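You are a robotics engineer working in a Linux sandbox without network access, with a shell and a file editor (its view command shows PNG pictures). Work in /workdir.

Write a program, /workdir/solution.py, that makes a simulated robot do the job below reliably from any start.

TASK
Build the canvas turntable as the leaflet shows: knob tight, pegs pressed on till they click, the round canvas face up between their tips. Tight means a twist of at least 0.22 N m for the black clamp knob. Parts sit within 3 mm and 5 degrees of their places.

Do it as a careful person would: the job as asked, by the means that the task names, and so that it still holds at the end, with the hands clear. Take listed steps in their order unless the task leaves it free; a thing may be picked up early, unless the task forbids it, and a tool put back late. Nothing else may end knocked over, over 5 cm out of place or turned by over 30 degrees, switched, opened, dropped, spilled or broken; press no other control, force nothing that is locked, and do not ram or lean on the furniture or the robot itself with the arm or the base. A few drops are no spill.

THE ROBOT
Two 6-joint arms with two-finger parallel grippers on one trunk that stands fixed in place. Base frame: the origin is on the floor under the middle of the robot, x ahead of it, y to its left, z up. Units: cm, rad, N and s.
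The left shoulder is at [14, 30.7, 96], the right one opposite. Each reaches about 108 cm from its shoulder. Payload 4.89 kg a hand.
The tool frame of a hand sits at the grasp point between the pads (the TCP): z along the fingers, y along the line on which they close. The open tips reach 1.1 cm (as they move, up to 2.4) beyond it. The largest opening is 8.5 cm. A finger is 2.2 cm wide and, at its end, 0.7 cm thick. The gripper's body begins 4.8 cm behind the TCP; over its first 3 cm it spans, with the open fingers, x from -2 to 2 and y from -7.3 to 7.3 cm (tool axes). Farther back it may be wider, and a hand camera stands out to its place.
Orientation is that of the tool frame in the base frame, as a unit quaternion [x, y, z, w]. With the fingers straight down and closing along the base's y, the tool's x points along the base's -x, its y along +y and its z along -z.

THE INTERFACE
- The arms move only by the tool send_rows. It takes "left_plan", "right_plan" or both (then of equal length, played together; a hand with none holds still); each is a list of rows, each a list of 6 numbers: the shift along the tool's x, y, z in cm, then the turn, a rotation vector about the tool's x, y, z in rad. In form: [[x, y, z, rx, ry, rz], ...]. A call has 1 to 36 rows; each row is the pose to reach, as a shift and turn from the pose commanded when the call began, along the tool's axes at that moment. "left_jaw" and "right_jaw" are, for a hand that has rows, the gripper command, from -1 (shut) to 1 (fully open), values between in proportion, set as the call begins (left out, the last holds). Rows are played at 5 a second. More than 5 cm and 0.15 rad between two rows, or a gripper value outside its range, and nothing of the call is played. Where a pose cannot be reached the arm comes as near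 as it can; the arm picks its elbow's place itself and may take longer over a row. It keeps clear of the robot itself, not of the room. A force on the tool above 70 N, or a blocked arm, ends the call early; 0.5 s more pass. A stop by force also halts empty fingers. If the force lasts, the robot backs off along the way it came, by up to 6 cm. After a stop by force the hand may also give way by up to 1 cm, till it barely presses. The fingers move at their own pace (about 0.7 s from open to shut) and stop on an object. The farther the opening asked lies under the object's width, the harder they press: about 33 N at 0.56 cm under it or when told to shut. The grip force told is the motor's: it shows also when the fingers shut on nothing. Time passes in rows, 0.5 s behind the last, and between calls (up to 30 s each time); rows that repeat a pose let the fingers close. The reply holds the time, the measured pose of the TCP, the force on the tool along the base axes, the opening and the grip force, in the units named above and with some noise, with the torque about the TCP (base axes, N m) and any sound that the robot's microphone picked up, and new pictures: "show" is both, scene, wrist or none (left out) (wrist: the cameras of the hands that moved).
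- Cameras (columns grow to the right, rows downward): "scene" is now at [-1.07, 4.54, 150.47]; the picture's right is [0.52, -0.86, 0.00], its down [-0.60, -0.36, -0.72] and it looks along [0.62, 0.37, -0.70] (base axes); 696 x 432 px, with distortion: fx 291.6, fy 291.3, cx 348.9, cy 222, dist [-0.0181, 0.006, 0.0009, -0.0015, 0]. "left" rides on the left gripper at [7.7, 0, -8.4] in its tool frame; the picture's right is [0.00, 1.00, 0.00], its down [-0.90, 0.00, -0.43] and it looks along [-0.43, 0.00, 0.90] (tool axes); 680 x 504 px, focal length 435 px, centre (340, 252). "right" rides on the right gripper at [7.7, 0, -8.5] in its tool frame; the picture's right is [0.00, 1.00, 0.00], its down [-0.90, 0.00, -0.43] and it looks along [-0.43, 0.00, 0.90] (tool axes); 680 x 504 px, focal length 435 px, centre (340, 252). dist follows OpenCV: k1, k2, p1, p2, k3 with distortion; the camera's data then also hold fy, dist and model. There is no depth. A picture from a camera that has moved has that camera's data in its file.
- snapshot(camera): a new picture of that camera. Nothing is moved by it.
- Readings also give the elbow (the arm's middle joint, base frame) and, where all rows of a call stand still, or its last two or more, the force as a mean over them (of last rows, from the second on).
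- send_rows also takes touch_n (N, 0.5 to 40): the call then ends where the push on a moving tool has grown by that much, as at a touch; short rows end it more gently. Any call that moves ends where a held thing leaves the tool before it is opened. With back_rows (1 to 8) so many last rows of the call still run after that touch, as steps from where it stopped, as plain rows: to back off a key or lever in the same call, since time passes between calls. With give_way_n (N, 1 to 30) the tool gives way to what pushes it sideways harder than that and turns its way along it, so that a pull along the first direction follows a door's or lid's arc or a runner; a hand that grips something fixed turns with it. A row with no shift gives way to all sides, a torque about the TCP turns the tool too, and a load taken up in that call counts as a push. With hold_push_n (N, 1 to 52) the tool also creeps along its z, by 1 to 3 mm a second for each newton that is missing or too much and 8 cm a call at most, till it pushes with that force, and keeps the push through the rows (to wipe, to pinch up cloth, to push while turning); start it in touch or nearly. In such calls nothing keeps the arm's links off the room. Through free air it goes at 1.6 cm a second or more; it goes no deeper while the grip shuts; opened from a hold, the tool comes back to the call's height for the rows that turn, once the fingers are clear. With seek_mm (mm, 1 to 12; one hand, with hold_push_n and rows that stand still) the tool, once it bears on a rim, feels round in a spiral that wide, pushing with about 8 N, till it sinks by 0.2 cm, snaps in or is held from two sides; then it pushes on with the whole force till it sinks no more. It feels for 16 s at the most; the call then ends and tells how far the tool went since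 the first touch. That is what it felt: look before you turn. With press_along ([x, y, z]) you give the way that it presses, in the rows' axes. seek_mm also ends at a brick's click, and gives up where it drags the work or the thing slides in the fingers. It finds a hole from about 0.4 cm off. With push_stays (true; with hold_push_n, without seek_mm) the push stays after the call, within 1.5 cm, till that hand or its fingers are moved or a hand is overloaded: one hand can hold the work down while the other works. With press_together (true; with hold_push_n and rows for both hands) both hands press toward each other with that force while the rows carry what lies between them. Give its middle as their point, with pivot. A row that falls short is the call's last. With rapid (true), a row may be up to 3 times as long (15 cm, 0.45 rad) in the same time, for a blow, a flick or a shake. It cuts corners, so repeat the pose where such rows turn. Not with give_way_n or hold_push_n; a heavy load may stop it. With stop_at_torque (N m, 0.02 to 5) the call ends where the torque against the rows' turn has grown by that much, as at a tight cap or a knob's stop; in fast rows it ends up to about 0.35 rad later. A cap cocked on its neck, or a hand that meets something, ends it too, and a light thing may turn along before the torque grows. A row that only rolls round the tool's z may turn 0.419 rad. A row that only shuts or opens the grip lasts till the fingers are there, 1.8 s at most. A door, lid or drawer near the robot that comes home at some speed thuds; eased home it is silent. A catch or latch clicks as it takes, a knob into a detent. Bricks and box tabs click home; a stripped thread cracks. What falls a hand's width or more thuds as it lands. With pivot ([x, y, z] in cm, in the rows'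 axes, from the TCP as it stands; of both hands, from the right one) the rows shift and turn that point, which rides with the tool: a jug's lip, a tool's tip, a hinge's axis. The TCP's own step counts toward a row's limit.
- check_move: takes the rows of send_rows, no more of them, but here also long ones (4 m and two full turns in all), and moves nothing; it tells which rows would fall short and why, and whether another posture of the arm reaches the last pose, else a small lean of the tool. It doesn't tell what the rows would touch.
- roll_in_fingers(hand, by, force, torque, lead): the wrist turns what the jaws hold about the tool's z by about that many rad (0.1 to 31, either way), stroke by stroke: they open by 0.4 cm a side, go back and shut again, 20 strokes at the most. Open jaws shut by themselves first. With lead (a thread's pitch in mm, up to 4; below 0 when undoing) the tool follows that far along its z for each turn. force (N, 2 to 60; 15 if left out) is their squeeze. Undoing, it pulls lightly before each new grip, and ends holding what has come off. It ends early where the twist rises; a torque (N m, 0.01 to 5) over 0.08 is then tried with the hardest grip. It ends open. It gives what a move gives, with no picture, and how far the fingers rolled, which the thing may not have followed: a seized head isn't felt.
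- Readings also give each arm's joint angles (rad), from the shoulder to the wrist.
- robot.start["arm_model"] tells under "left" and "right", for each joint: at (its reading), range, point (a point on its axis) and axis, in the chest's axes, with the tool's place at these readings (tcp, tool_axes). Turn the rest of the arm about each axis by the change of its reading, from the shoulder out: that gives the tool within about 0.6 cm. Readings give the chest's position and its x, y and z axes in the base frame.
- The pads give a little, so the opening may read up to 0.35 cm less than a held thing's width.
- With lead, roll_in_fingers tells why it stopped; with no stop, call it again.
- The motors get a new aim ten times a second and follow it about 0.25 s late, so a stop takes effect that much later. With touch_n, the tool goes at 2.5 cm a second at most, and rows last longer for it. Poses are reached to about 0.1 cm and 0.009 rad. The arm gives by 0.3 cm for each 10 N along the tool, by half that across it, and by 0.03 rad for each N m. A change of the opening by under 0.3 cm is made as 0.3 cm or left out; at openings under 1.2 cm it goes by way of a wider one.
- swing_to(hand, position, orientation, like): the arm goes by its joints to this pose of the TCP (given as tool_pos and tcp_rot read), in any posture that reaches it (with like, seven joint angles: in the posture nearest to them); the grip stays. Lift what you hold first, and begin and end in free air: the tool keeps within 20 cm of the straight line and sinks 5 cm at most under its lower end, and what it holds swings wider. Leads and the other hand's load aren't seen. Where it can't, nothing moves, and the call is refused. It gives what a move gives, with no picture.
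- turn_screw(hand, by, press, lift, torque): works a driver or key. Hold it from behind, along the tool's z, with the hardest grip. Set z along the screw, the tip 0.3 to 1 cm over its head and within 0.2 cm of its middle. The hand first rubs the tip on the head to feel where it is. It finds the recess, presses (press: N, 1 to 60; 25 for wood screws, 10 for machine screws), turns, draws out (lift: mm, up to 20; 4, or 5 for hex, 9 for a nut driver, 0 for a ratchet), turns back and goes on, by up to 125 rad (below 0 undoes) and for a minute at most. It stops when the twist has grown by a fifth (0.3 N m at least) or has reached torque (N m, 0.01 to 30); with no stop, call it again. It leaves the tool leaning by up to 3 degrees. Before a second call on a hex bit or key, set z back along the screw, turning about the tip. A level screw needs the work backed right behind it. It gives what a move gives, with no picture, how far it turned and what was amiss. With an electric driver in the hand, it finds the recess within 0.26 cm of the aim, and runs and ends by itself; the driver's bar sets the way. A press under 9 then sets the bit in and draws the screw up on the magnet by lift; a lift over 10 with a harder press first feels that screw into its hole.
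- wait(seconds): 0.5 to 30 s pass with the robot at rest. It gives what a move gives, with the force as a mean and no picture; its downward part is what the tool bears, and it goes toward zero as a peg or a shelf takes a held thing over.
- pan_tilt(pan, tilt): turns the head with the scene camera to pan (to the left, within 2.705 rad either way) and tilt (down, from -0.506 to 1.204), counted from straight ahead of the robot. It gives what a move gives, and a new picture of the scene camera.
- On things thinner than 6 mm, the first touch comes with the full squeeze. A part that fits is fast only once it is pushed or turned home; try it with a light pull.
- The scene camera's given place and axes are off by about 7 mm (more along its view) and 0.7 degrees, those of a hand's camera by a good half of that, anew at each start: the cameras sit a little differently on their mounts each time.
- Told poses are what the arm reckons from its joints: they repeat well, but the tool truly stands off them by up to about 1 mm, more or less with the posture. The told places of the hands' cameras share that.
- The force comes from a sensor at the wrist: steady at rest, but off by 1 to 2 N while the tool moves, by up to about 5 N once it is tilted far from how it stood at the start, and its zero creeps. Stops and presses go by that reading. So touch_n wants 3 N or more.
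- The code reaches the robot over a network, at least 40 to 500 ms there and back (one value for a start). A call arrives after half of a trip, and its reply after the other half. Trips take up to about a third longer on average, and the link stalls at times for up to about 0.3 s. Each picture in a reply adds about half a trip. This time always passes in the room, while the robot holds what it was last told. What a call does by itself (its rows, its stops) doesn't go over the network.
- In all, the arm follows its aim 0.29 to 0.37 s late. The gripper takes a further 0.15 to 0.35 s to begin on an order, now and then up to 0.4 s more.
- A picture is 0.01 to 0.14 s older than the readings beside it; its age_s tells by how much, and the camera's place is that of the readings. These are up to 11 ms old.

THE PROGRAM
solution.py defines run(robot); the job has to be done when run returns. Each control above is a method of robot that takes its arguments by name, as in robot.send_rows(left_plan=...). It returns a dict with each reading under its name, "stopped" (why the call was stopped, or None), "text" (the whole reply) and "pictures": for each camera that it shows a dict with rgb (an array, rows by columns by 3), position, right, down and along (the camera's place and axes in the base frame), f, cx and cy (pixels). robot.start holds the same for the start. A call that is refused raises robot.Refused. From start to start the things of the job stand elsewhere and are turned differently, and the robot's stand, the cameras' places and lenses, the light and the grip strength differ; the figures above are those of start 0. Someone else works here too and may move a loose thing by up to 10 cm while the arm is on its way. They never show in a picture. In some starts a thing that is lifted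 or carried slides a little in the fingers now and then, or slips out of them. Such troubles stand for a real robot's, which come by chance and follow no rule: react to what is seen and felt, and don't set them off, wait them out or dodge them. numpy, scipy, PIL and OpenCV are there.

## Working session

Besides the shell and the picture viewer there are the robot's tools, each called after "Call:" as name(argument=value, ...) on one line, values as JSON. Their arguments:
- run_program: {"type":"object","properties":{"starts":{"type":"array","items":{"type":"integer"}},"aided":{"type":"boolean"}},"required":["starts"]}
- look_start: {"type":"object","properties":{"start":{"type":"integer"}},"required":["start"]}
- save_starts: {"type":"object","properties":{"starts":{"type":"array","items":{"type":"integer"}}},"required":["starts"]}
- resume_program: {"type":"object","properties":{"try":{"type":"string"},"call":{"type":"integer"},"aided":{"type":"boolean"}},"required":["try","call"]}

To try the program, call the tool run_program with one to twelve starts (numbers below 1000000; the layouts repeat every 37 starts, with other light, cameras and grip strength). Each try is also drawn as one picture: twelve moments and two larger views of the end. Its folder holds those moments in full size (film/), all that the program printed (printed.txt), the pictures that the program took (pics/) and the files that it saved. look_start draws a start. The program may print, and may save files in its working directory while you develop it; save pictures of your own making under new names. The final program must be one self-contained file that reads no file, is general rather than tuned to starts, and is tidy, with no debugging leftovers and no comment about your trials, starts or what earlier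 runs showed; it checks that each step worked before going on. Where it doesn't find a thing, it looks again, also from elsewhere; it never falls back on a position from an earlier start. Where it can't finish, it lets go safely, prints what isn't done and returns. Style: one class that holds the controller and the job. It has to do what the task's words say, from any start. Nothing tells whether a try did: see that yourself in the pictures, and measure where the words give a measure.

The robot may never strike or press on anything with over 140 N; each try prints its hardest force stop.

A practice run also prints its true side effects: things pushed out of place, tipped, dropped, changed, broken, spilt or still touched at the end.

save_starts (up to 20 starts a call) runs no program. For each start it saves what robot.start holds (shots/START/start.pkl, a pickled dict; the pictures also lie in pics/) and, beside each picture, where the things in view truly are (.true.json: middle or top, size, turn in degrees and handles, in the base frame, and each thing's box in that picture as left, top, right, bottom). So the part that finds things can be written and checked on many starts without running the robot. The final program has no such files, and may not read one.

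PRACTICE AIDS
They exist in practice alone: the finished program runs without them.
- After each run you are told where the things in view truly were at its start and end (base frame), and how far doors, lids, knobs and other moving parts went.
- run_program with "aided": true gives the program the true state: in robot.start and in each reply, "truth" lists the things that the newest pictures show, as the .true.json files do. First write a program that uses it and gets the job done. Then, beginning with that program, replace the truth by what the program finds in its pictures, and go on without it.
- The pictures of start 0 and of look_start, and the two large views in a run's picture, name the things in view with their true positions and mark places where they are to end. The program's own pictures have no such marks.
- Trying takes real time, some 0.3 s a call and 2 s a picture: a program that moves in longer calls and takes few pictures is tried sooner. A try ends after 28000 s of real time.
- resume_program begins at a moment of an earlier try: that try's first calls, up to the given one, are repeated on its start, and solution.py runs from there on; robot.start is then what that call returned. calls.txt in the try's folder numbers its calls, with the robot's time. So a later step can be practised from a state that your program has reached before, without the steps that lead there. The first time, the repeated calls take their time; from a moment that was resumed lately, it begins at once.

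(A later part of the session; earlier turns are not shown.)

```bash
cd /workdir && cat src/a_vision.py
```

```text
"""Builds the canvas turntable with the left hand; the right hand only steadies the platter.

Lengths are in cm, angles in rad, forces in N.  A pose is a 4 x 4 matrix.  Every part is found by
its colour and measured by fitting the edges of its model to a picture of the left hand's camera.
"""
from contextlib import suppress
from itertools import product
from types import SimpleNamespace

import cv2
import numpy as np
from scipy.ndimage import gaussian_filter1d, maximum_filter
from scipy.optimize import least_squares
from scipy.spatial.transform import Rotation

# ---------------------------------------------------------------------------------------- geometry

UP = np.array([0.0, 0.0, 1.0])
CAMERA_PLACE = np.array([7.69, 0.0, -8.455])
CAMERA_AXES = Rotation.from_euler("YZ", [-0.4458, np.pi / 2]).as_matrix()


def pose_of(position=(0, 0, 0), axes=np.eye(3)):
    pose = np.eye(4)
    pose[:3, :3], pose[:3, 3] = axes, position
    return pose


def turn(vector):
    return Rotation.from_rotvec(vector).as_matrix()


def upright(position, yaw=0.0):
    return pose_of(position, turn(yaw * UP))


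def carry(pose, points):
    return np.asarray(points) @ pose[:3, :3].T + pose[:3, 3]


def unit(angle):
    return np.array([np.cos(angle), np.sin(angle), 0.0])


def wrap(angle, period=2 * np.pi):
    return (angle + period / 2) % period - period / 2


def yaw_of(pose):
    return np.arctan2(pose[1, 0], pose[0, 0])


def tilt_of(pose):
    return np.arccos(np.clip(pose[2, 2], -1, 1))


def gap(a, b):
    """Level distance of two points."""
    return np.hypot(a[0] - b[0], a[1] - b[1])


def fingers_down(heading, lean=0.0):
    """Tool axes with the camera facing `heading` and the fingers leaning that way by `lean`."""
    return turn(heading * UP) @ turn([0, -lean, 0]) @ np.diag([-1.0, 1.0, -1.0])


def finger_reach(opening):
    """How far the fingertips stand beyond the TCP."""
    return 2.4 - 5.7 * (1 - np.sqrt(1 - ((opening / 2 - 0.55) / 5.7) ** 2))


def raised(pose, height):
    return pose_of(pose[:3, 3] + height * UP, pose[:3, :3])


def backed(tool, distance):
    """The tool pose drawn back along its fingers."""
    return tool @ pose_of(-distance * UP)


def turned(pose, vector, point):
    """The pose turned by a rotation vector about a point."""
    return pose_of(point, turn(vector)) @ pose_of(-np.asarray(point)) @ pose


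def stretch(start, goal, step=4.0, swing=0.0):
    """Poses along the line from start to goal, which first turn by `swing` about the vertical."""
    shift, axes = goal[:3, 3] - start[:3, 3], start[:3, :3]
    rest = Rotation.from_matrix((turn(swing * UP) @ axes).T @ goal[:3, :3]).as_rotvec()
    count = np.ceil(max(np.linalg.norm(shift) / step, (abs(swing) + np.linalg.norm(rest)) / 0.135) - 1e-6)
    return [pose_of(start[:3, 3] + s * shift, turn(s * swing * UP) @ axes @ turn(s * rest))
            for s in np.arange(1, count + 1) / max(count, 1)]


def way_up(tool, level):
    """Two tool poses on the way to a level: drawn back along the fingers, then up and not leaning."""
    distance = max(level - tool[2, 3], 0) / -tool[2, 2]
    if tool[2, 2] < -0.95:
        return 2 * [backed(tool, distance)]
    out = backed(tool, min(distance, 5))
    return out, pose_of(np.r_[out[:2, 3], max(level, out[2, 3])], fingers_down(yaw_of(tool) + np.pi))


def viewpoint(point, heading, height, ahead, lean=0.0):
    """The tool pose that puts the camera `height` above a point and `ahead` behind it."""
    axes = fingers_down(heading, lean)
    return pose_of(point + height * UP - ahead * unit(heading) - axes @ CAMERA_PLACE, axes)


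# ------------------------------------------------------------------------------------------ models


def model(posts=(), rings=(), slabs=()):
    """Upright cylinders (x, y, r, z0, z1), level circles (x, y, r, z), boxes (yaw, low, high)."""
    return SimpleNamespace(posts=list(posts), rings=list(rings), slabs=list(slabs))


def joined(*pieces):
    """One model of several, each given as (model, height, radius, bearing)."""
    whole = model()
    for piece, z, radius, yaw in pieces:
        pose, shift = upright(radius * unit(yaw), yaw), np.array([radius, 0, z])
        for x, y, r, z0, z1 in piece.posts:
            whole.posts.append((*carry(pose, [x, y, 0])[:2], r, z0 + z, z1 + z))
        for x, y, r, z0 in piece.rings:
            whole.rings.append((*carry(pose, [x, y, 0])[:2], r, z0 + z))
        whole.slabs += [(yaw, low + shift, high + shift) for _, low, high in piece.slabs]
    return whole


def finger_model(opening):
    """Rough boxes round the fingers and their links, in the tool's frame."""
    half, tip = opening / 2, finger_reach(opening)
    boxes = [(1.2, half - 0.08, half + 0.9, 0.05), (1.2, half, half + 1.6, -1.0),
             (1.7, half + 0.2, half + 2.8, -3.0), (2.0, half + 0.2, 7.5, -4.6)]
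    return model(slabs=[(yaw, np.array([-x, y0, -9.0]), np.array([x, y1, tip + end]))
                        for x, y0, y1, end in boxes for yaw in (0, np.pi)])


TABLE, BOARD = 74.0, 74.9
QUARTERS = np.pi / 2 * np.arange(4)
ROWS = np.pi / 4 + QUARTERS
PINS = [radius * unit(row)[:2] for row in ROWS for radius in (3.8, 5.8)]
ARM_RADIUS, STUD_RADIUS = 4.8, 8.3


def hold(width, tips, middle, along=0.0):
    """A way to hold a part: its width there, the height of the fingertips, and the hold's middle."""
    return SimpleNamespace(width=width, span=width + 1.4, tips=tips, depth=middle - tips,
                           middle=np.array([along, 0.0, middle]))


def part(shape, rest, face, colour, held_by=None, seat=0.0, pin=0.0):
    """A model with its origin at the middle of its underside, and what the job needs to know.

    rest: its height as laid out; face: (inner radius, outer radius, height) of the face it is known
    by; colour: ranges of hue, chroma and lightness of that face; seat, pin: its height on the
    turntable, and the top of the pin that it goes over.
    """
    return SimpleNamespace(shape=shape, rest=rest, face=face, colour=colour, hold=held_by,
                           seat=seat, pin=pin)


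ANY = (-9, 9)
PARTS = {
    "foot": part(model([(0, 0, 7.5, 0, 1.2), (0, 0, 0.6, 3.0, 6.25)], [(0, 0, 0.44, 6.4)]),
                 TABLE, (2.5, 7.5, 1.2), ((2.9, 4.1), (0.1, 9), ANY)),
    "washer": part(model([(0, 0, 1.78, 0, 0.4)], [(0, 0, 0.7, 0.4)]),
                   75.7, (0.9, 1.8, 0.4), ((0.77, 1.05), (0.45, 9), ANY), hold(3.6, -0.05, 0.2), 77.0, 80.4),
    "bearing": part(model([(0, 0, 1.58, 0, 1.0)], [(0, 0, r, 1.0) for r in (0.68, 0.91, 1.37)]),
                    BOARD, (0.95, 1.6, 1.0), ((-0.45, 0.5), (0.1, 9), ANY), hold(3.2, 0.2, 0.6), 77.4, 80.4),
    "platter": part(model([(0, 0, 6.98, 2.2, 2.8), (0, 0, 1.3, 2.8, 4.68), (0, 0, 0.39, 4.7, 5.95)]
                          + [(x, y, 0.29, 2.8, 3.88) for x, y in PINS]),
                    75.7, (1.5, 7.0, 2.8), (ANY, (0, 0.14), (-0.6, 9)), hold(2.6, 3.05, 3.9), 78.4, 80.4),
    "arm": part(model([(3.5, 0, 0.3, 0.8, 1.7)], [(x, 0, 0.33, z) for x in (-1, 1) for z in (0, 0.8)],
                      [(0, np.array([-3.2, -1.1, 0]), np.array([5.0, 1.1, 0.8]))]),
                75.7, (0, 1.1, 0.8), ((4.6, 5.45), (0.3, 9), ANY), hold(2.2, 0.08, 0.4), 81.2, 82.4),
    "ring": part(model([(0, 0, 2.89, 0, 1.2)], [(0, 0, 1.36, 1.2)]),
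                 BOARD, (1.6, 2.9, 1.2), ((1.06, 1.4), (0.55, 9), ANY), hold(5.8, 0.2, 0.7), 82.0, 83.1),
    "knob": part(model([(0, 0, 2.05, 0.56, 1.8), (0, 0, 1.8, 0, 0.56)], [(0, 0, 0.41, z) for z in (0, 1.8)]),
                 BOARD, (0.6, 2.08, 1.8), (ANY, (0, 0.16), (-9, -0.55)), hold(4.1, 0.5, 1.2), 84.0, 84.5),
    "peg": part(model([(0, 0, 1.2, 0, 3.7)], [(0, 0, 0.3, 4.7)]),
                BOARD, (0, 1.2, 3.7), ((0.45, 0.88), (0.55, 9), ANY), hold(2.4, 1.0, 2.1), 82.0, 83.0),
    "canvas": part(model([(0, 0, 7.6, 0, 1.6)]),
                   78.9, (0, 7.6, 1.6), (ANY, (0, 0.12), (-0.6, 9)), hold(1.6, 0.0, 0.8), 85.7, 86.7),
}
PEG_ENDS, ARM_STUD, ARM_FACES = hold(4.7, 1.35, 2.35), hold(0.6, 0.92, 1.3, along=3.5), hold(0.8, 0.1, 0.4)
CANVAS_RIM = model([(0, 0, 7.6, 0, 1.2)], [(0, 0, 7.6, 1.33), (0, 0, 7.6, 1.48), (0, 0, 7.48, 1.6)])

# The canvas's rack, and the bounds of the room that the hand may use, from the middle of the rack.
# The boards, and what bears parts on them, are drawn a little low: the fingertips go that far down.
RACK = model(slabs=[(yaw, np.array([-7, 3.6, 0]), np.array([7, 4.4, 4.9])) for yaw in (0, np.pi)])
BOUNDS = model(slabs=[(0, np.array([17, -90, 0]), np.array([90, 120, 40])),
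                      (0, np.array([-90, -90, 0]), np.array([90, -16, 12])),
                      (0, np.array([-23.4, -12, 0]), np.array([8.6, 12, 0.55]))])

# The board with the arms' rails and the posts for washer and platter, from the middle of the rails.
RAILS = model([(x, y, r, 0, z) for x, y in ((15.5, 8.75), (16.5, -3.55)) for r, z in ((1.2, 1.4), (0.6, 2.2))],
              slabs=[(yaw, np.array([2.5, -10.4, 0]), np.array([3.3, 10.4, 1.4])) for yaw in (0, np.pi)]
              + [(0, np.array([-7.5, -12, 0]), np.array([24.5, 12, 0.55]))])


def extent(shape, pose):
    """The low and the high corner of the upright box round a model."""
    points = [r * unit(angle) + (x, y, z) for x, y, r, *heights in shape.posts for z in heights
              for angle in np.arange(0, 6.28, 0.2)]
    points += [turn(yaw * UP) @ corner for yaw, *ends in shape.slabs for corner in product(*zip(*ends))]
    points = carry(pose, points)
    return points.min(0), points.max(0)


def distance_to(shape, points):
    """How far points lie outside a model (below 0: inside), in the model's frame."""
    beyond = [np.c_[np.hypot(*(points[:, :2] - (x, y)).T) - r,
                    np.maximum(z0 - points[:, 2], points[:, 2] - z1)] for x, y, r, z0, z1 in shape.posts]
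    for yaw, low, high in shape.slabs:
        local = points @ turn(yaw * UP)
        beyond.append(np.maximum(low - local, local - high))
    return np.min([np.linalg.norm(np.maximum(b, 0), axis=1) + np.minimum(b.max(1), 0) for b in beyond], 0)


def hand_balls(tool, opening, across):
    """Balls (x, y, z, r) that outline the fingers, hand, camera and wrist; across: the elbow's axis."""
    half, tip = opening / 2, finger_reach(opening)
    balls = np.array([(share * x, side * (half + out), tip - back, 0)
                      for x, out, back in ((1.1, 0, 0), (1.1, 0.8, 0), (1.1, 1.5, 1.5), (1.4, 2.4, 3.2),
                                           (1.9, 3.6, 5), (2.0, 4.5, 7))
                      for share in (-1, -0.5, 0, 0.5, 1) for side in (-1, 1)]
                     + [(8.2, 0, -9.4, 2.9), (0, 0, -9.5, 4.2), (0, 0, -16, 4.2), (0, 0, -24.2, 6)])
    balls[:, :3] = carry(tool, balls[:, :3])
    link = np.cross(across, tool[:3, 2])
    joint = balls[-1] + np.r_[10 * link / np.linalg.norm(link), 0]
    return np.vstack([balls, joint, joint + np.r_[12.7 * across, 0]])


def hidden(shape, points, eye, margin=-0.04):
    """Which of the points the model hides from the eye, all in the model's frame."""
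    rays = eye - points + 1e-9
    result = np.zeros(len(points), bool)
    for x, y, r, z0, z1 in shape.posts:
        ends = (np.array([[z0 - margin], [z1 + margin]]) - points[:, 2]) / rays[:, 2]
        near, far = np.maximum(ends.min(0), 0), np.minimum(ends.max(0), 1)
        off, level = points[:, :2] - (x, y), rays[:, :2]
        along = np.clip(-(off * level).sum(1) / (level * level).sum(1), near, far)
        result |= (far > near) & (np.hypot(*(off + along[:, None] * level).T) < r + margin)
    for yaw, low, high in shape.slabs:
        axes = turn(yaw * UP)
        ends = (np.array([low - margin, high + margin])[:, None] - points @ axes) / (rays @ axes)
        result |= np.maximum(ends.min(0).max(1), 0) < np.minimum(ends.max(0).min(1), 1)
    return result


def outline(shape, eye, spacing):
    """Points and directions along those edges of the model that the eye can see."""
    circles, lines, points, ways = list(shape.rings), [], [], []
    for x, y, r, z0, z1 in shape.posts:
        circles += [(x, y, r, z0), (x, y, r, z1)]
        distance = gap(eye, (x, y))
        if distance > 1.5 * r:
            for side in (-1, 1):
                angle = np.arctan2(eye[1] - y, eye[0] - x) + side * np.arccos(r / distance)
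                foot = np.array([x, y, 0]) + r * unit(angle)
                lines.append((foot + z0 * UP, foot + z1 * UP))
    for yaw, low, high in shape.slabs:
        corners = [turn(yaw * UP) @ [a[0], b[1], 0]
                   for a, b in ((low, low), (high, low), (high, high), (low, high))]
        lines += [(corners[i - 1] + z * UP, corners[i] + z * UP)
                  for i in range(4) for z in (low[2], high[2])]
    for x, y, r, z in circles:
        angles = np.linspace(0, 2 * np.pi, int(np.clip(6.3 * r / spacing, 14, 90)), endpoint=False)
        c, s = np.cos(angles), np.sin(angles)
        points.append(np.c_[x + r * c, y + r * s, z + 0 * c])
        ways.append(np.c_[-s, c, 0 * c])
    for a, b in lines:
        length = np.linalg.norm(b - a)
        seen = np.linalg.norm(np.cross(b - a, eye - a)) / np.linalg.norm(eye - a)
        count = int(min(seen / spacing, 30))
        points.append(a + np.outer((np.arange(count) + 0.5) / max(count, 1), b - a))
        ways.append(np.tile((b - a) / length, (count, 1)))
    points, ways = np.vstack(points), np.vstack(ways)
    shown = ~hidden(shape, points, eye)
    return points[shown], ways[shown]


# ------------------------------------------------------------------------------------------ vision


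def view_of(picture, offset, mount, opening):
    """A picture of the left hand's camera, with its colours and edges worked out.

    offset: how far the camera's told places lie off the tool's readings; mount: the camera's true
    pose, seen from the told one.
    """
    axes = Rotation.from_matrix(np.c_[picture["right"], picture["down"], picture["along"]]).as_matrix()
    told = pose_of(picture["position"] - offset, axes)
    tool = told @ np.linalg.inv(pose_of(CAMERA_PLACE, CAMERA_AXES))
    smooth = cv2.GaussianBlur(picture["rgb"].astype(np.float32), (0, 0), 0.8)
    logs = np.log(smooth + 8)
    tone = np.dstack([logs[..., 0] - logs[..., 1], logs[..., 1] - logs[..., 2], logs.mean(2)])
    grey = (np.abs(tone[..., :2]).max(2) < 0.17) & (tone[..., 2] > 4.2) & (smooth.max(2) < 245)
    if grey.mean() > 0.02:
        tone -= np.median(tone[grey], 0)
    else:
        tone -= (0, 0.04, np.median(tone[..., 2]))
    colour = np.dstack([np.arctan2(tone[..., 1], tone[..., 0]),
                        np.hypot(tone[..., 0], tone[..., 1]), tone[..., 2]])
    slopes = slopes_of(24 * np.sqrt(smooth + 4))
    noise = max(np.median(np.sqrt((slopes ** 2).sum((2, 3)))), 0.8)
    return SimpleNamespace(told=told, camera=told @ mount, tool=tool, f=picture["f"],
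                           centre=np.array([picture["cx"], picture["cy"]]), smooth=smooth,
                           colour=colour, slopes=slopes, noise=noise, edges=edges_of(slopes, noise),
                           blockers=[(finger_model(opening), tool)])
< truncated lines 313-393 >
...[..., 1],
                        cv2.INTER_CUBIC) for i in (0, 1)]
    across = np.linalg.norm(slopes[0] * normals[:, :1, None] + slopes[1] * normals[:, 1:, None], axis=2)
    left, middle, right = across[:, :-2], across[:, 1:-1], across[:, 2:]
    clear = middle ** 2 / (middle ** 2 + (3 * view.noise) ** 2) * (middle > left) * (middle >= right)
    best = (clear * middle ** 0.25 * np.exp(-0.5 * (offsets[1:-1] / reach) ** 2)).argmax(1)
    left, middle, right, clear = (a[np.arange(len(best)), best] for a in (left, middle, right, clear))
    between = 0.25 * (right - left) / np.maximum(2 * middle - left - right, 1e-6)
    return offsets[1:-1][best] + between.clip(-0.5, 0.5), clear


def fit(view, shape, pose, spread, reaches=(3, 2, 1.5, 1.5), others=()):
    """Refines a pose, which may be off by about `spread`; gives it with the share of edges found."""
    spread, total, support = np.asarray(spread, float), np.zeros(6), 0.0
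    for reach in reaches:
        found = []
        for seen in (view, *others):
            pixels, normals, change = edge_samples(seen, shape, pose)
            if len(pixels) < 15:
                return pose, 0.0
            found.append((np.einsum("ni,nij->nj", normals, change) * spread,
                          *edge_offsets(seen, pixels, normals, reach)))
        rows, offsets, clear = map(np.concatenate, zip(*found))
        step, misses = np.zeros(6), offsets
        for _ in range(5):
            weights = clear / (1 + (misses / (0.4 * reach)) ** 2) ** 2
            step = np.linalg.solve(rows.T @ (weights[:, None] * rows) + np.eye(6),
                                   rows.T @ (weights * offsets) - total)
            misses = offsets - rows @ step
        pose, total = nudged(pose, step * spread), total + step
        support = np.mean(clear * np.exp(-0.5 * (misses / 0.9) ** 2))
    return pose, support


def between_ends(view, pose):
    """The pose of the canvas seen edge-on, shifted in its plane to where its two ends show."""
    radius, thickness = 7.64, PARTS["canvas"].face[2]
    eye = carry(np.linalg.inv(pose), view.camera[:3, 3]) * (1, 1, 0)
    middle, half = np.arctan2(-eye[1], -eye[0]), np.arcsin(radius / np.linalg.norm(eye))
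    offsets, heights = np.arange(-0.12, 0.12, 0.0005), np.linspace(0.05, thickness - 0.05, 40)
    ends = []
    for angles in (middle - half - offsets, middle + half + offsets):
        spots = eye + radius / np.tan(half) * np.c_[np.cos(angles), np.sin(angles), 0 * angles]
        pixels = project(view, carry(pose, spots + heights[:, None, None] * UP)).astype(np.float32)
        strip = cv2.remap(24 * np.sqrt(view.smooth + 4), pixels, None, cv2.INTER_CUBIC,
                          borderMode=cv2.BORDER_REPLICATE)
        bands = strip.reshape(10, 4, -1, 3).mean(1)
        slopes = 4 * np.linalg.norm(gaussian_filter1d(bands, 2, axis=1, order=1), axis=2)
        clear = (slopes ** 2 / (slopes ** 2 + (1.5 * view.noise) ** 2)).mean(0)
        likely = clear * np.sqrt(np.sqrt(slopes).mean(0)) * np.exp(-0.5 * (offsets / 0.07) ** 2)
        ends.append(angles[likely.argmax()])
    return pose @ pose_of(eye + radius / np.sin((ends[1] - ends[0]) / 2) * unit(np.mean(ends)))


def face_colour(view, name, pose):
    """The share of a part's face that shows the part's colour, of what is in sight."""
    inner, outer, height = PARTS[name].face
    spots = np.array([(inner + share * (outer - inner)) * unit(angle) + height * UP
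                      for share in (0.15, 0.35, 0.6) for angle in np.arange(0, 6.28, 0.3)])
    spots = carry(pose, spots)
    shown = in_sight(view, spots)
    if shown.mean() < 0.3:
        return 0.0
    columns, rows = project(view, spots[shown]).round().astype(int).T
    return painted(view, PARTS[name].colour)[rows, columns].mean()


def from_above(view, height, cell):
    """The picture laid flat on a level plane: the cells' places, and their pixels for cv2.remap."""
    eye = view.camera[:3, 3]
    drop = eye[2] - height
    middle = eye + 0.7 * drop * view.camera[:3, 2]
    ticks = np.arange(-0.9 * drop, 0.9 * drop, cell)
    places = np.dstack(np.broadcast_arrays(middle[0] + ticks, middle[1] + ticks[:, None], height))
    return places, project(view, places).astype(np.float32)


def round_guesses(view, name, base):
    """Poses at which a circle of the part's size, filled with its colour, shows."""
    inner, outer, height = PARTS[name].face
    radius = 9 if outer < 2 else 14
    cell = outer / radius
    places, pixels = from_above(view, base + height, cell)
    blur = max(0.5 * cell * view.f / (view.camera[2, 3] - base), 0.3)
    flat = cv2.remap(cv2.GaussianBlur(view.smooth, (0, 0), blur), pixels, None, cv2.INTER_LINEAR,
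                     borderMode=cv2.BORDER_REPLICATE)
    edges = edges_of(slopes_of(24 * np.sqrt(flat + 4)), view.noise)
    paint = cv2.remap(painted(view, PARTS[name].colour).astype(np.float32), pixels, None,
                      cv2.INTER_LINEAR)
    ticks = np.arange(-radius - 3, radius + 4)
    spots = ticks + 1j * ticks[:, None]
    rim = np.exp(-0.5 * (np.abs(spots) - radius) ** 2)
    rim = rim / rim.sum() * np.exp(2j * np.angle(spots))
    face = (np.abs(spots) >= inner / cell) & (np.abs(spots) < radius - 1)
    score = cv2.filter2D(edges.real, -1, rim.real) + cv2.filter2D(edges.imag, -1, rim.imag)
    score *= np.minimum(cv2.filter2D(paint, -1, face / face.sum()) / 0.6, 1)
    peaks = (score == maximum_filter(score, radius)) & (score > 0.2)
    return [upright(place - height * UP) for place in places[peaks][np.argsort(-score[peaks])[:7]]]


def arm_guesses(view, base):
    """Poses, either way round, of the purple patches that have an arm's size."""
    places, pixels = from_above(view, base + 0.7, 0.1)
    paint = cv2.remap(painted(view, PARTS["arm"].colour).astype(np.uint8), pixels, None,
                      cv2.INTER_NEAREST)
    guesses = []
    for contour in cv2.findContours(paint, cv2.RETR_EXTERNAL, cv2.CHAIN_APPROX_SIMPLE)[0]:
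        middle, sides, angle = cv2.minAreaRect(contour)
        if 72 < max(sides) < 96 and 17 < min(sides) < 36:
            yaw = np.radians(angle) + np.pi / 2 * (sides[1] > sides[0])
            middle = places[0, 0] + (0.1 * middle[0], 0.1 * middle[1], -0.7)
            guesses += [upright(middle - 0.9 * unit(way), way) for way in (yaw, yaw + np.pi)]
    return guesses


def detect(view, name, base, least=0.55):
    """The level parts of this kind at about this height, best first, each with its support."""
    shape, found = PARTS[name].shape, []
    for guess in arm_guesses(view, base) if name == "arm" else round_guesses(view, name, base):
        slack, twist = max(0.35, PARTS[name].face[1] / 12), 0.0
        if name == "platter":
            guess = sweep(view, shape, guess, [slack, slack, 0, 0, 0, 0])
            guess, slack, twist = best_turn(view, shape, guess), 0.2, 0.04
        elif name == "arm":
            slack, twist = 0.5, 0.03
        pose = sweep(view, shape, guess, [slack, slack, 0, 0, 0, twist])
        pose, support = fit(view, shape, pose, [1, 1, 0.2, 0, 0, twist])
        if support > least and (name == "arm" or face_colour(view, name, pose) > 0.4):
            found.append((support, pose))
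    distinct = []
    for support, pose in sorted(found, key=lambda entry: -entry[0]):
        if all(gap(pose[:3, 3], other[:3, 3]) > 2.1 for _, other in distinct):
            distinct.append((support, pose))
    return distinct


def patch_guesses(view, name, base, known):
    """Poses of a small part lying or leaning at each patch of its colour that isn't a known part's."""
    part, eye = PARTS[name], view.camera[:3, 3]
    places, pixels = from_above(view, base + 1, 0.15)
    paint = cv2.remap(painted(view, part.colour).astype(np.uint8), pixels, None, cv2.INTER_NEAREST)
    for shape, pose in view.blockers[:1] + known:
        back = np.linalg.inv(pose)
        behind = carry(back, eye + 3 * (places[paint > 0] - eye))
        paint[paint > 0] = ~hidden(shape, behind, carry(back, eye), 0.25)
    thinnest, widest_gap = (10, 1) if name == "knob" else (2, 15)
    paint = cv2.morphologyEx(cv2.morphologyEx(paint, cv2.MORPH_OPEN, np.ones((thinnest, thinnest))),
                             cv2.MORPH_CLOSE, np.ones((widest_gap, widest_gap)))
    centre = np.mean(extent(part.shape, np.eye(4)), 0)
    contours = [contour for contour in cv2.findContours(paint, cv2.RETR_EXTERNAL, cv2.CHAIN_APPROX_SIMPLE)[0]
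                if (150 if name in ("arm", "peg") else 25) < cv2.contourArea(contour) < 1500]
    guesses = []
    for contour in sorted(contours, key=cv2.contourArea)[-4:]:
        middle, sides, angle = cv2.minAreaRect(contour)
        middle = places[0, 0] + (0.15 * middle[0], 0.15 * middle[1], 0)
        long = np.radians(angle) + np.pi / 2 * (sides[1] > sides[0])
        if name == "arm":
            turns = product(long + np.array([0, np.pi]), np.linspace(-0.6, 0.6, 7),
                            (-1.57, -0.4, 0, 0.4, 1.57))
        else:
            tilts = (0.1, 0.6, 1.2, 1.57, 1.9) if name == "peg" else (0.8, 1.2, 1.57)
            turns = [(long + yaw, tilt, 0) for tilt in tilts
                     for yaw in np.arange(0, 6.28, np.pi / (16 if tilt == 1.57 else 6))]
        guesses += [pose_of(middle, Rotation.from_euler("ZYX", angles).as_matrix()) @ pose_of(-centre)
                    for angles in turns]
    return guesses


def slack_of(view, name, guess):
    """How far a guess may be off across the line of sight, along and about the part's axes."""
    sight = np.abs((guess[:3, 3] - view.camera[:3, 3]) @ guess[:3, :3])
    toward = sight == sight.max()
    shifts = {"arm": (1.0, 0.5, 0.5), "peg": 0.8, "knob": 1.2}.get(name, 0.7)
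    return np.r_[shifts * ~toward, 0.08 * toward * (name == "arm")]


def detect_askew(view, name, known, hints):
    """Poses of a part that leans, stands on its edge or rests on something, the best first.

    known: the models and poses of other things that it mustn't be mistaken for; hints: likely poses.
    """
    part, found = PARTS[name], []
    free = [1, 1, 1, 0.15, 0.15, 0.1 * (name in ("arm", "platter"))]
    leans = [0 * UP] + [tilt * unit(way) for tilt in (0.15, 0.35, 0.55) for way in np.arange(0, 6.2, 0.79)]
    bases = (TABLE + 1.2, 78.0, 82.0) + (86.0,) * (name == "canvas")
    for base in (base for base in bases if base < view.camera[2, 3] - 8):
        guesses = patch_guesses(view, name, base, known) if part.face[1] < 5 else []
        if name not in ("arm", "peg"):
            guesses += [turned(guess, lean, carry(guess, part.face[2] * UP))
                        for guess in round_guesses(view, name, base)[:2] for lean in leans]
        guesses = [sweep(view, part.shape, guess, slack_of(view, name, guess)) for guess in guesses + hints]
        for pose in sorted(guesses, key=lambda guess: -match(view, part.shape, guess))[:5]:
            if name == "platter":
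                pose = best_turn(view, part.shape, pose)
            pose, support = fit(view, part.shape, fit(view, part.shape, pose, free, (5, 4, 3, 2))[0], free)
            low, high = extent(part.shape, pose)
            faceless = name in ("arm", "peg") or name != "knob" and tilt_of(pose) > 0.7
            if (support > 0.45 and low[2] > TABLE - 1.5
                    and all(gap((low + high) / 2, np.mean(extent(*other), 0)) > 1.4 for other in known)
                    and (faceless or face_colour(view, name, pose) > 0.4)):
                found.append((match(view, part.shape, pose), pose))
    return [pose for score, pose in sorted(found, key=lambda entry: -entry[0]) if score > 0.4]


def at_height(view, pose, height):
    """The pose shifted along the line of sight to this height."""
    ray = pose[:3, 3] - view.camera[:3, 3]
    return pose_of(ray * (height - pose[2, 3]) / ray[2]) @ pose


def levelled(view, name, pose, height):
    """The pose of a part that is seen about here, if it lies level at this height."""
    guess = upright(np.r_[at_height(view, pose, height)[:2, 3], height], yaw_of(pose))
    return fit(view, PARTS[name].shape, guess, [1, 1, 0, 0, 0, 0.05 * (name in ("arm", "platter"))])[0]


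def seen_twice(view, second, name, guesses):
    """The best pose for two pictures, from guesses made in the first, whose distance is unsure.

    A part is taken to lie level, and on the table or a board, unless another pose fits clearly better.
    The knob is taken to be upside down if that fits as well, since an upright one shows no hub.
    """
    part, found = PARTS[name], []
    free = [1, 1, 1, 0.15, 0.15, 0.1 * (name in ("arm", "platter"))]

    def worth(pose):
        return (match(view, part.shape, pose) + match(second, part.shape, pose)
                - 0.15 * pose[2, 2] * (name == "knob") - 0.3 * (extent(part.shape, pose)[0][2] < TABLE - 0.35))

    for guess in guesses:
        ray = guess[:3, 3] - view.camera[:3, 3]
        pose = max((pose_of(share * ray) @ guess for share in np.arange(-0.15, 0.15, 0.006)),
                   key=lambda trial: match(second, part.shape, trial))
        for reaches in ((6, 5, 4, 3), (3, 2, 1.5, 1.5)):
            pose, _ = fit(view, part.shape, pose, free, reaches, [second])
        found.append(pose)
        if name == "knob" or name == "arm" and abs(pose[2, 1]) > 0.7:
            found.append(turned_over(name, pose))
    best = max(found, key=worth)
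    options = [(0.0, best), (0.08, levelled(view, name, best, best[2, 3]))]
    options += [(0.14, levelled(view, name, pose, height)) for pose in (best, guesses[-1])
                for height in (part.rest, part.seat, BOARD, TABLE)]
    _, best = max(options, key=lambda option: option[0] + worth(option[1]))
    return flipped_if_bare(view, best) if name == "arm" else best


def turned_over(name, pose):
    return turned(pose, np.pi * pose[:3, 0], carry(pose, PARTS[name].hold.middle))


def flipped_if_bare(view, pose):
    """An arm's pose, turned over if the picture shows plain paint where its stud would be."""
    stud = carry(pose, [(3.5, 0, height) for height in (1.3, 1.5, 1.7)])
    if tilt_of(pose) < 0.8 and in_sight(view, stud).all():
        columns, rows = project(view, stud).round().astype(int).T
        if painted(view, PARTS["arm"].colour)[rows, columns].all():
            return turned_over("arm", pose)
    return pose


def match(view, shape, pose):
    """How well the picture's edges follow the model's, from -1 to 1."""
    pixels, normals, _ = edge_samples(view, shape, pose)
    if len(pixels) < 15:
        return -1.0
    columns, rows = pixels.round().astype(int).T
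    return np.mean(((normals[:, 0] - 1j * normals[:, 1]) ** 2 * view.edges[rows, columns]).real)


def best_turn(view, shape, pose, period=np.pi / 2):
    """The pose turned about its own axis to where the model matches best."""
    turned = [pose @ upright((0, 0, 0), yaw) for yaw in np.arange(0, period, 0.04)]
    return max(turned, key=lambda trial: match(view, shape, trial))
```

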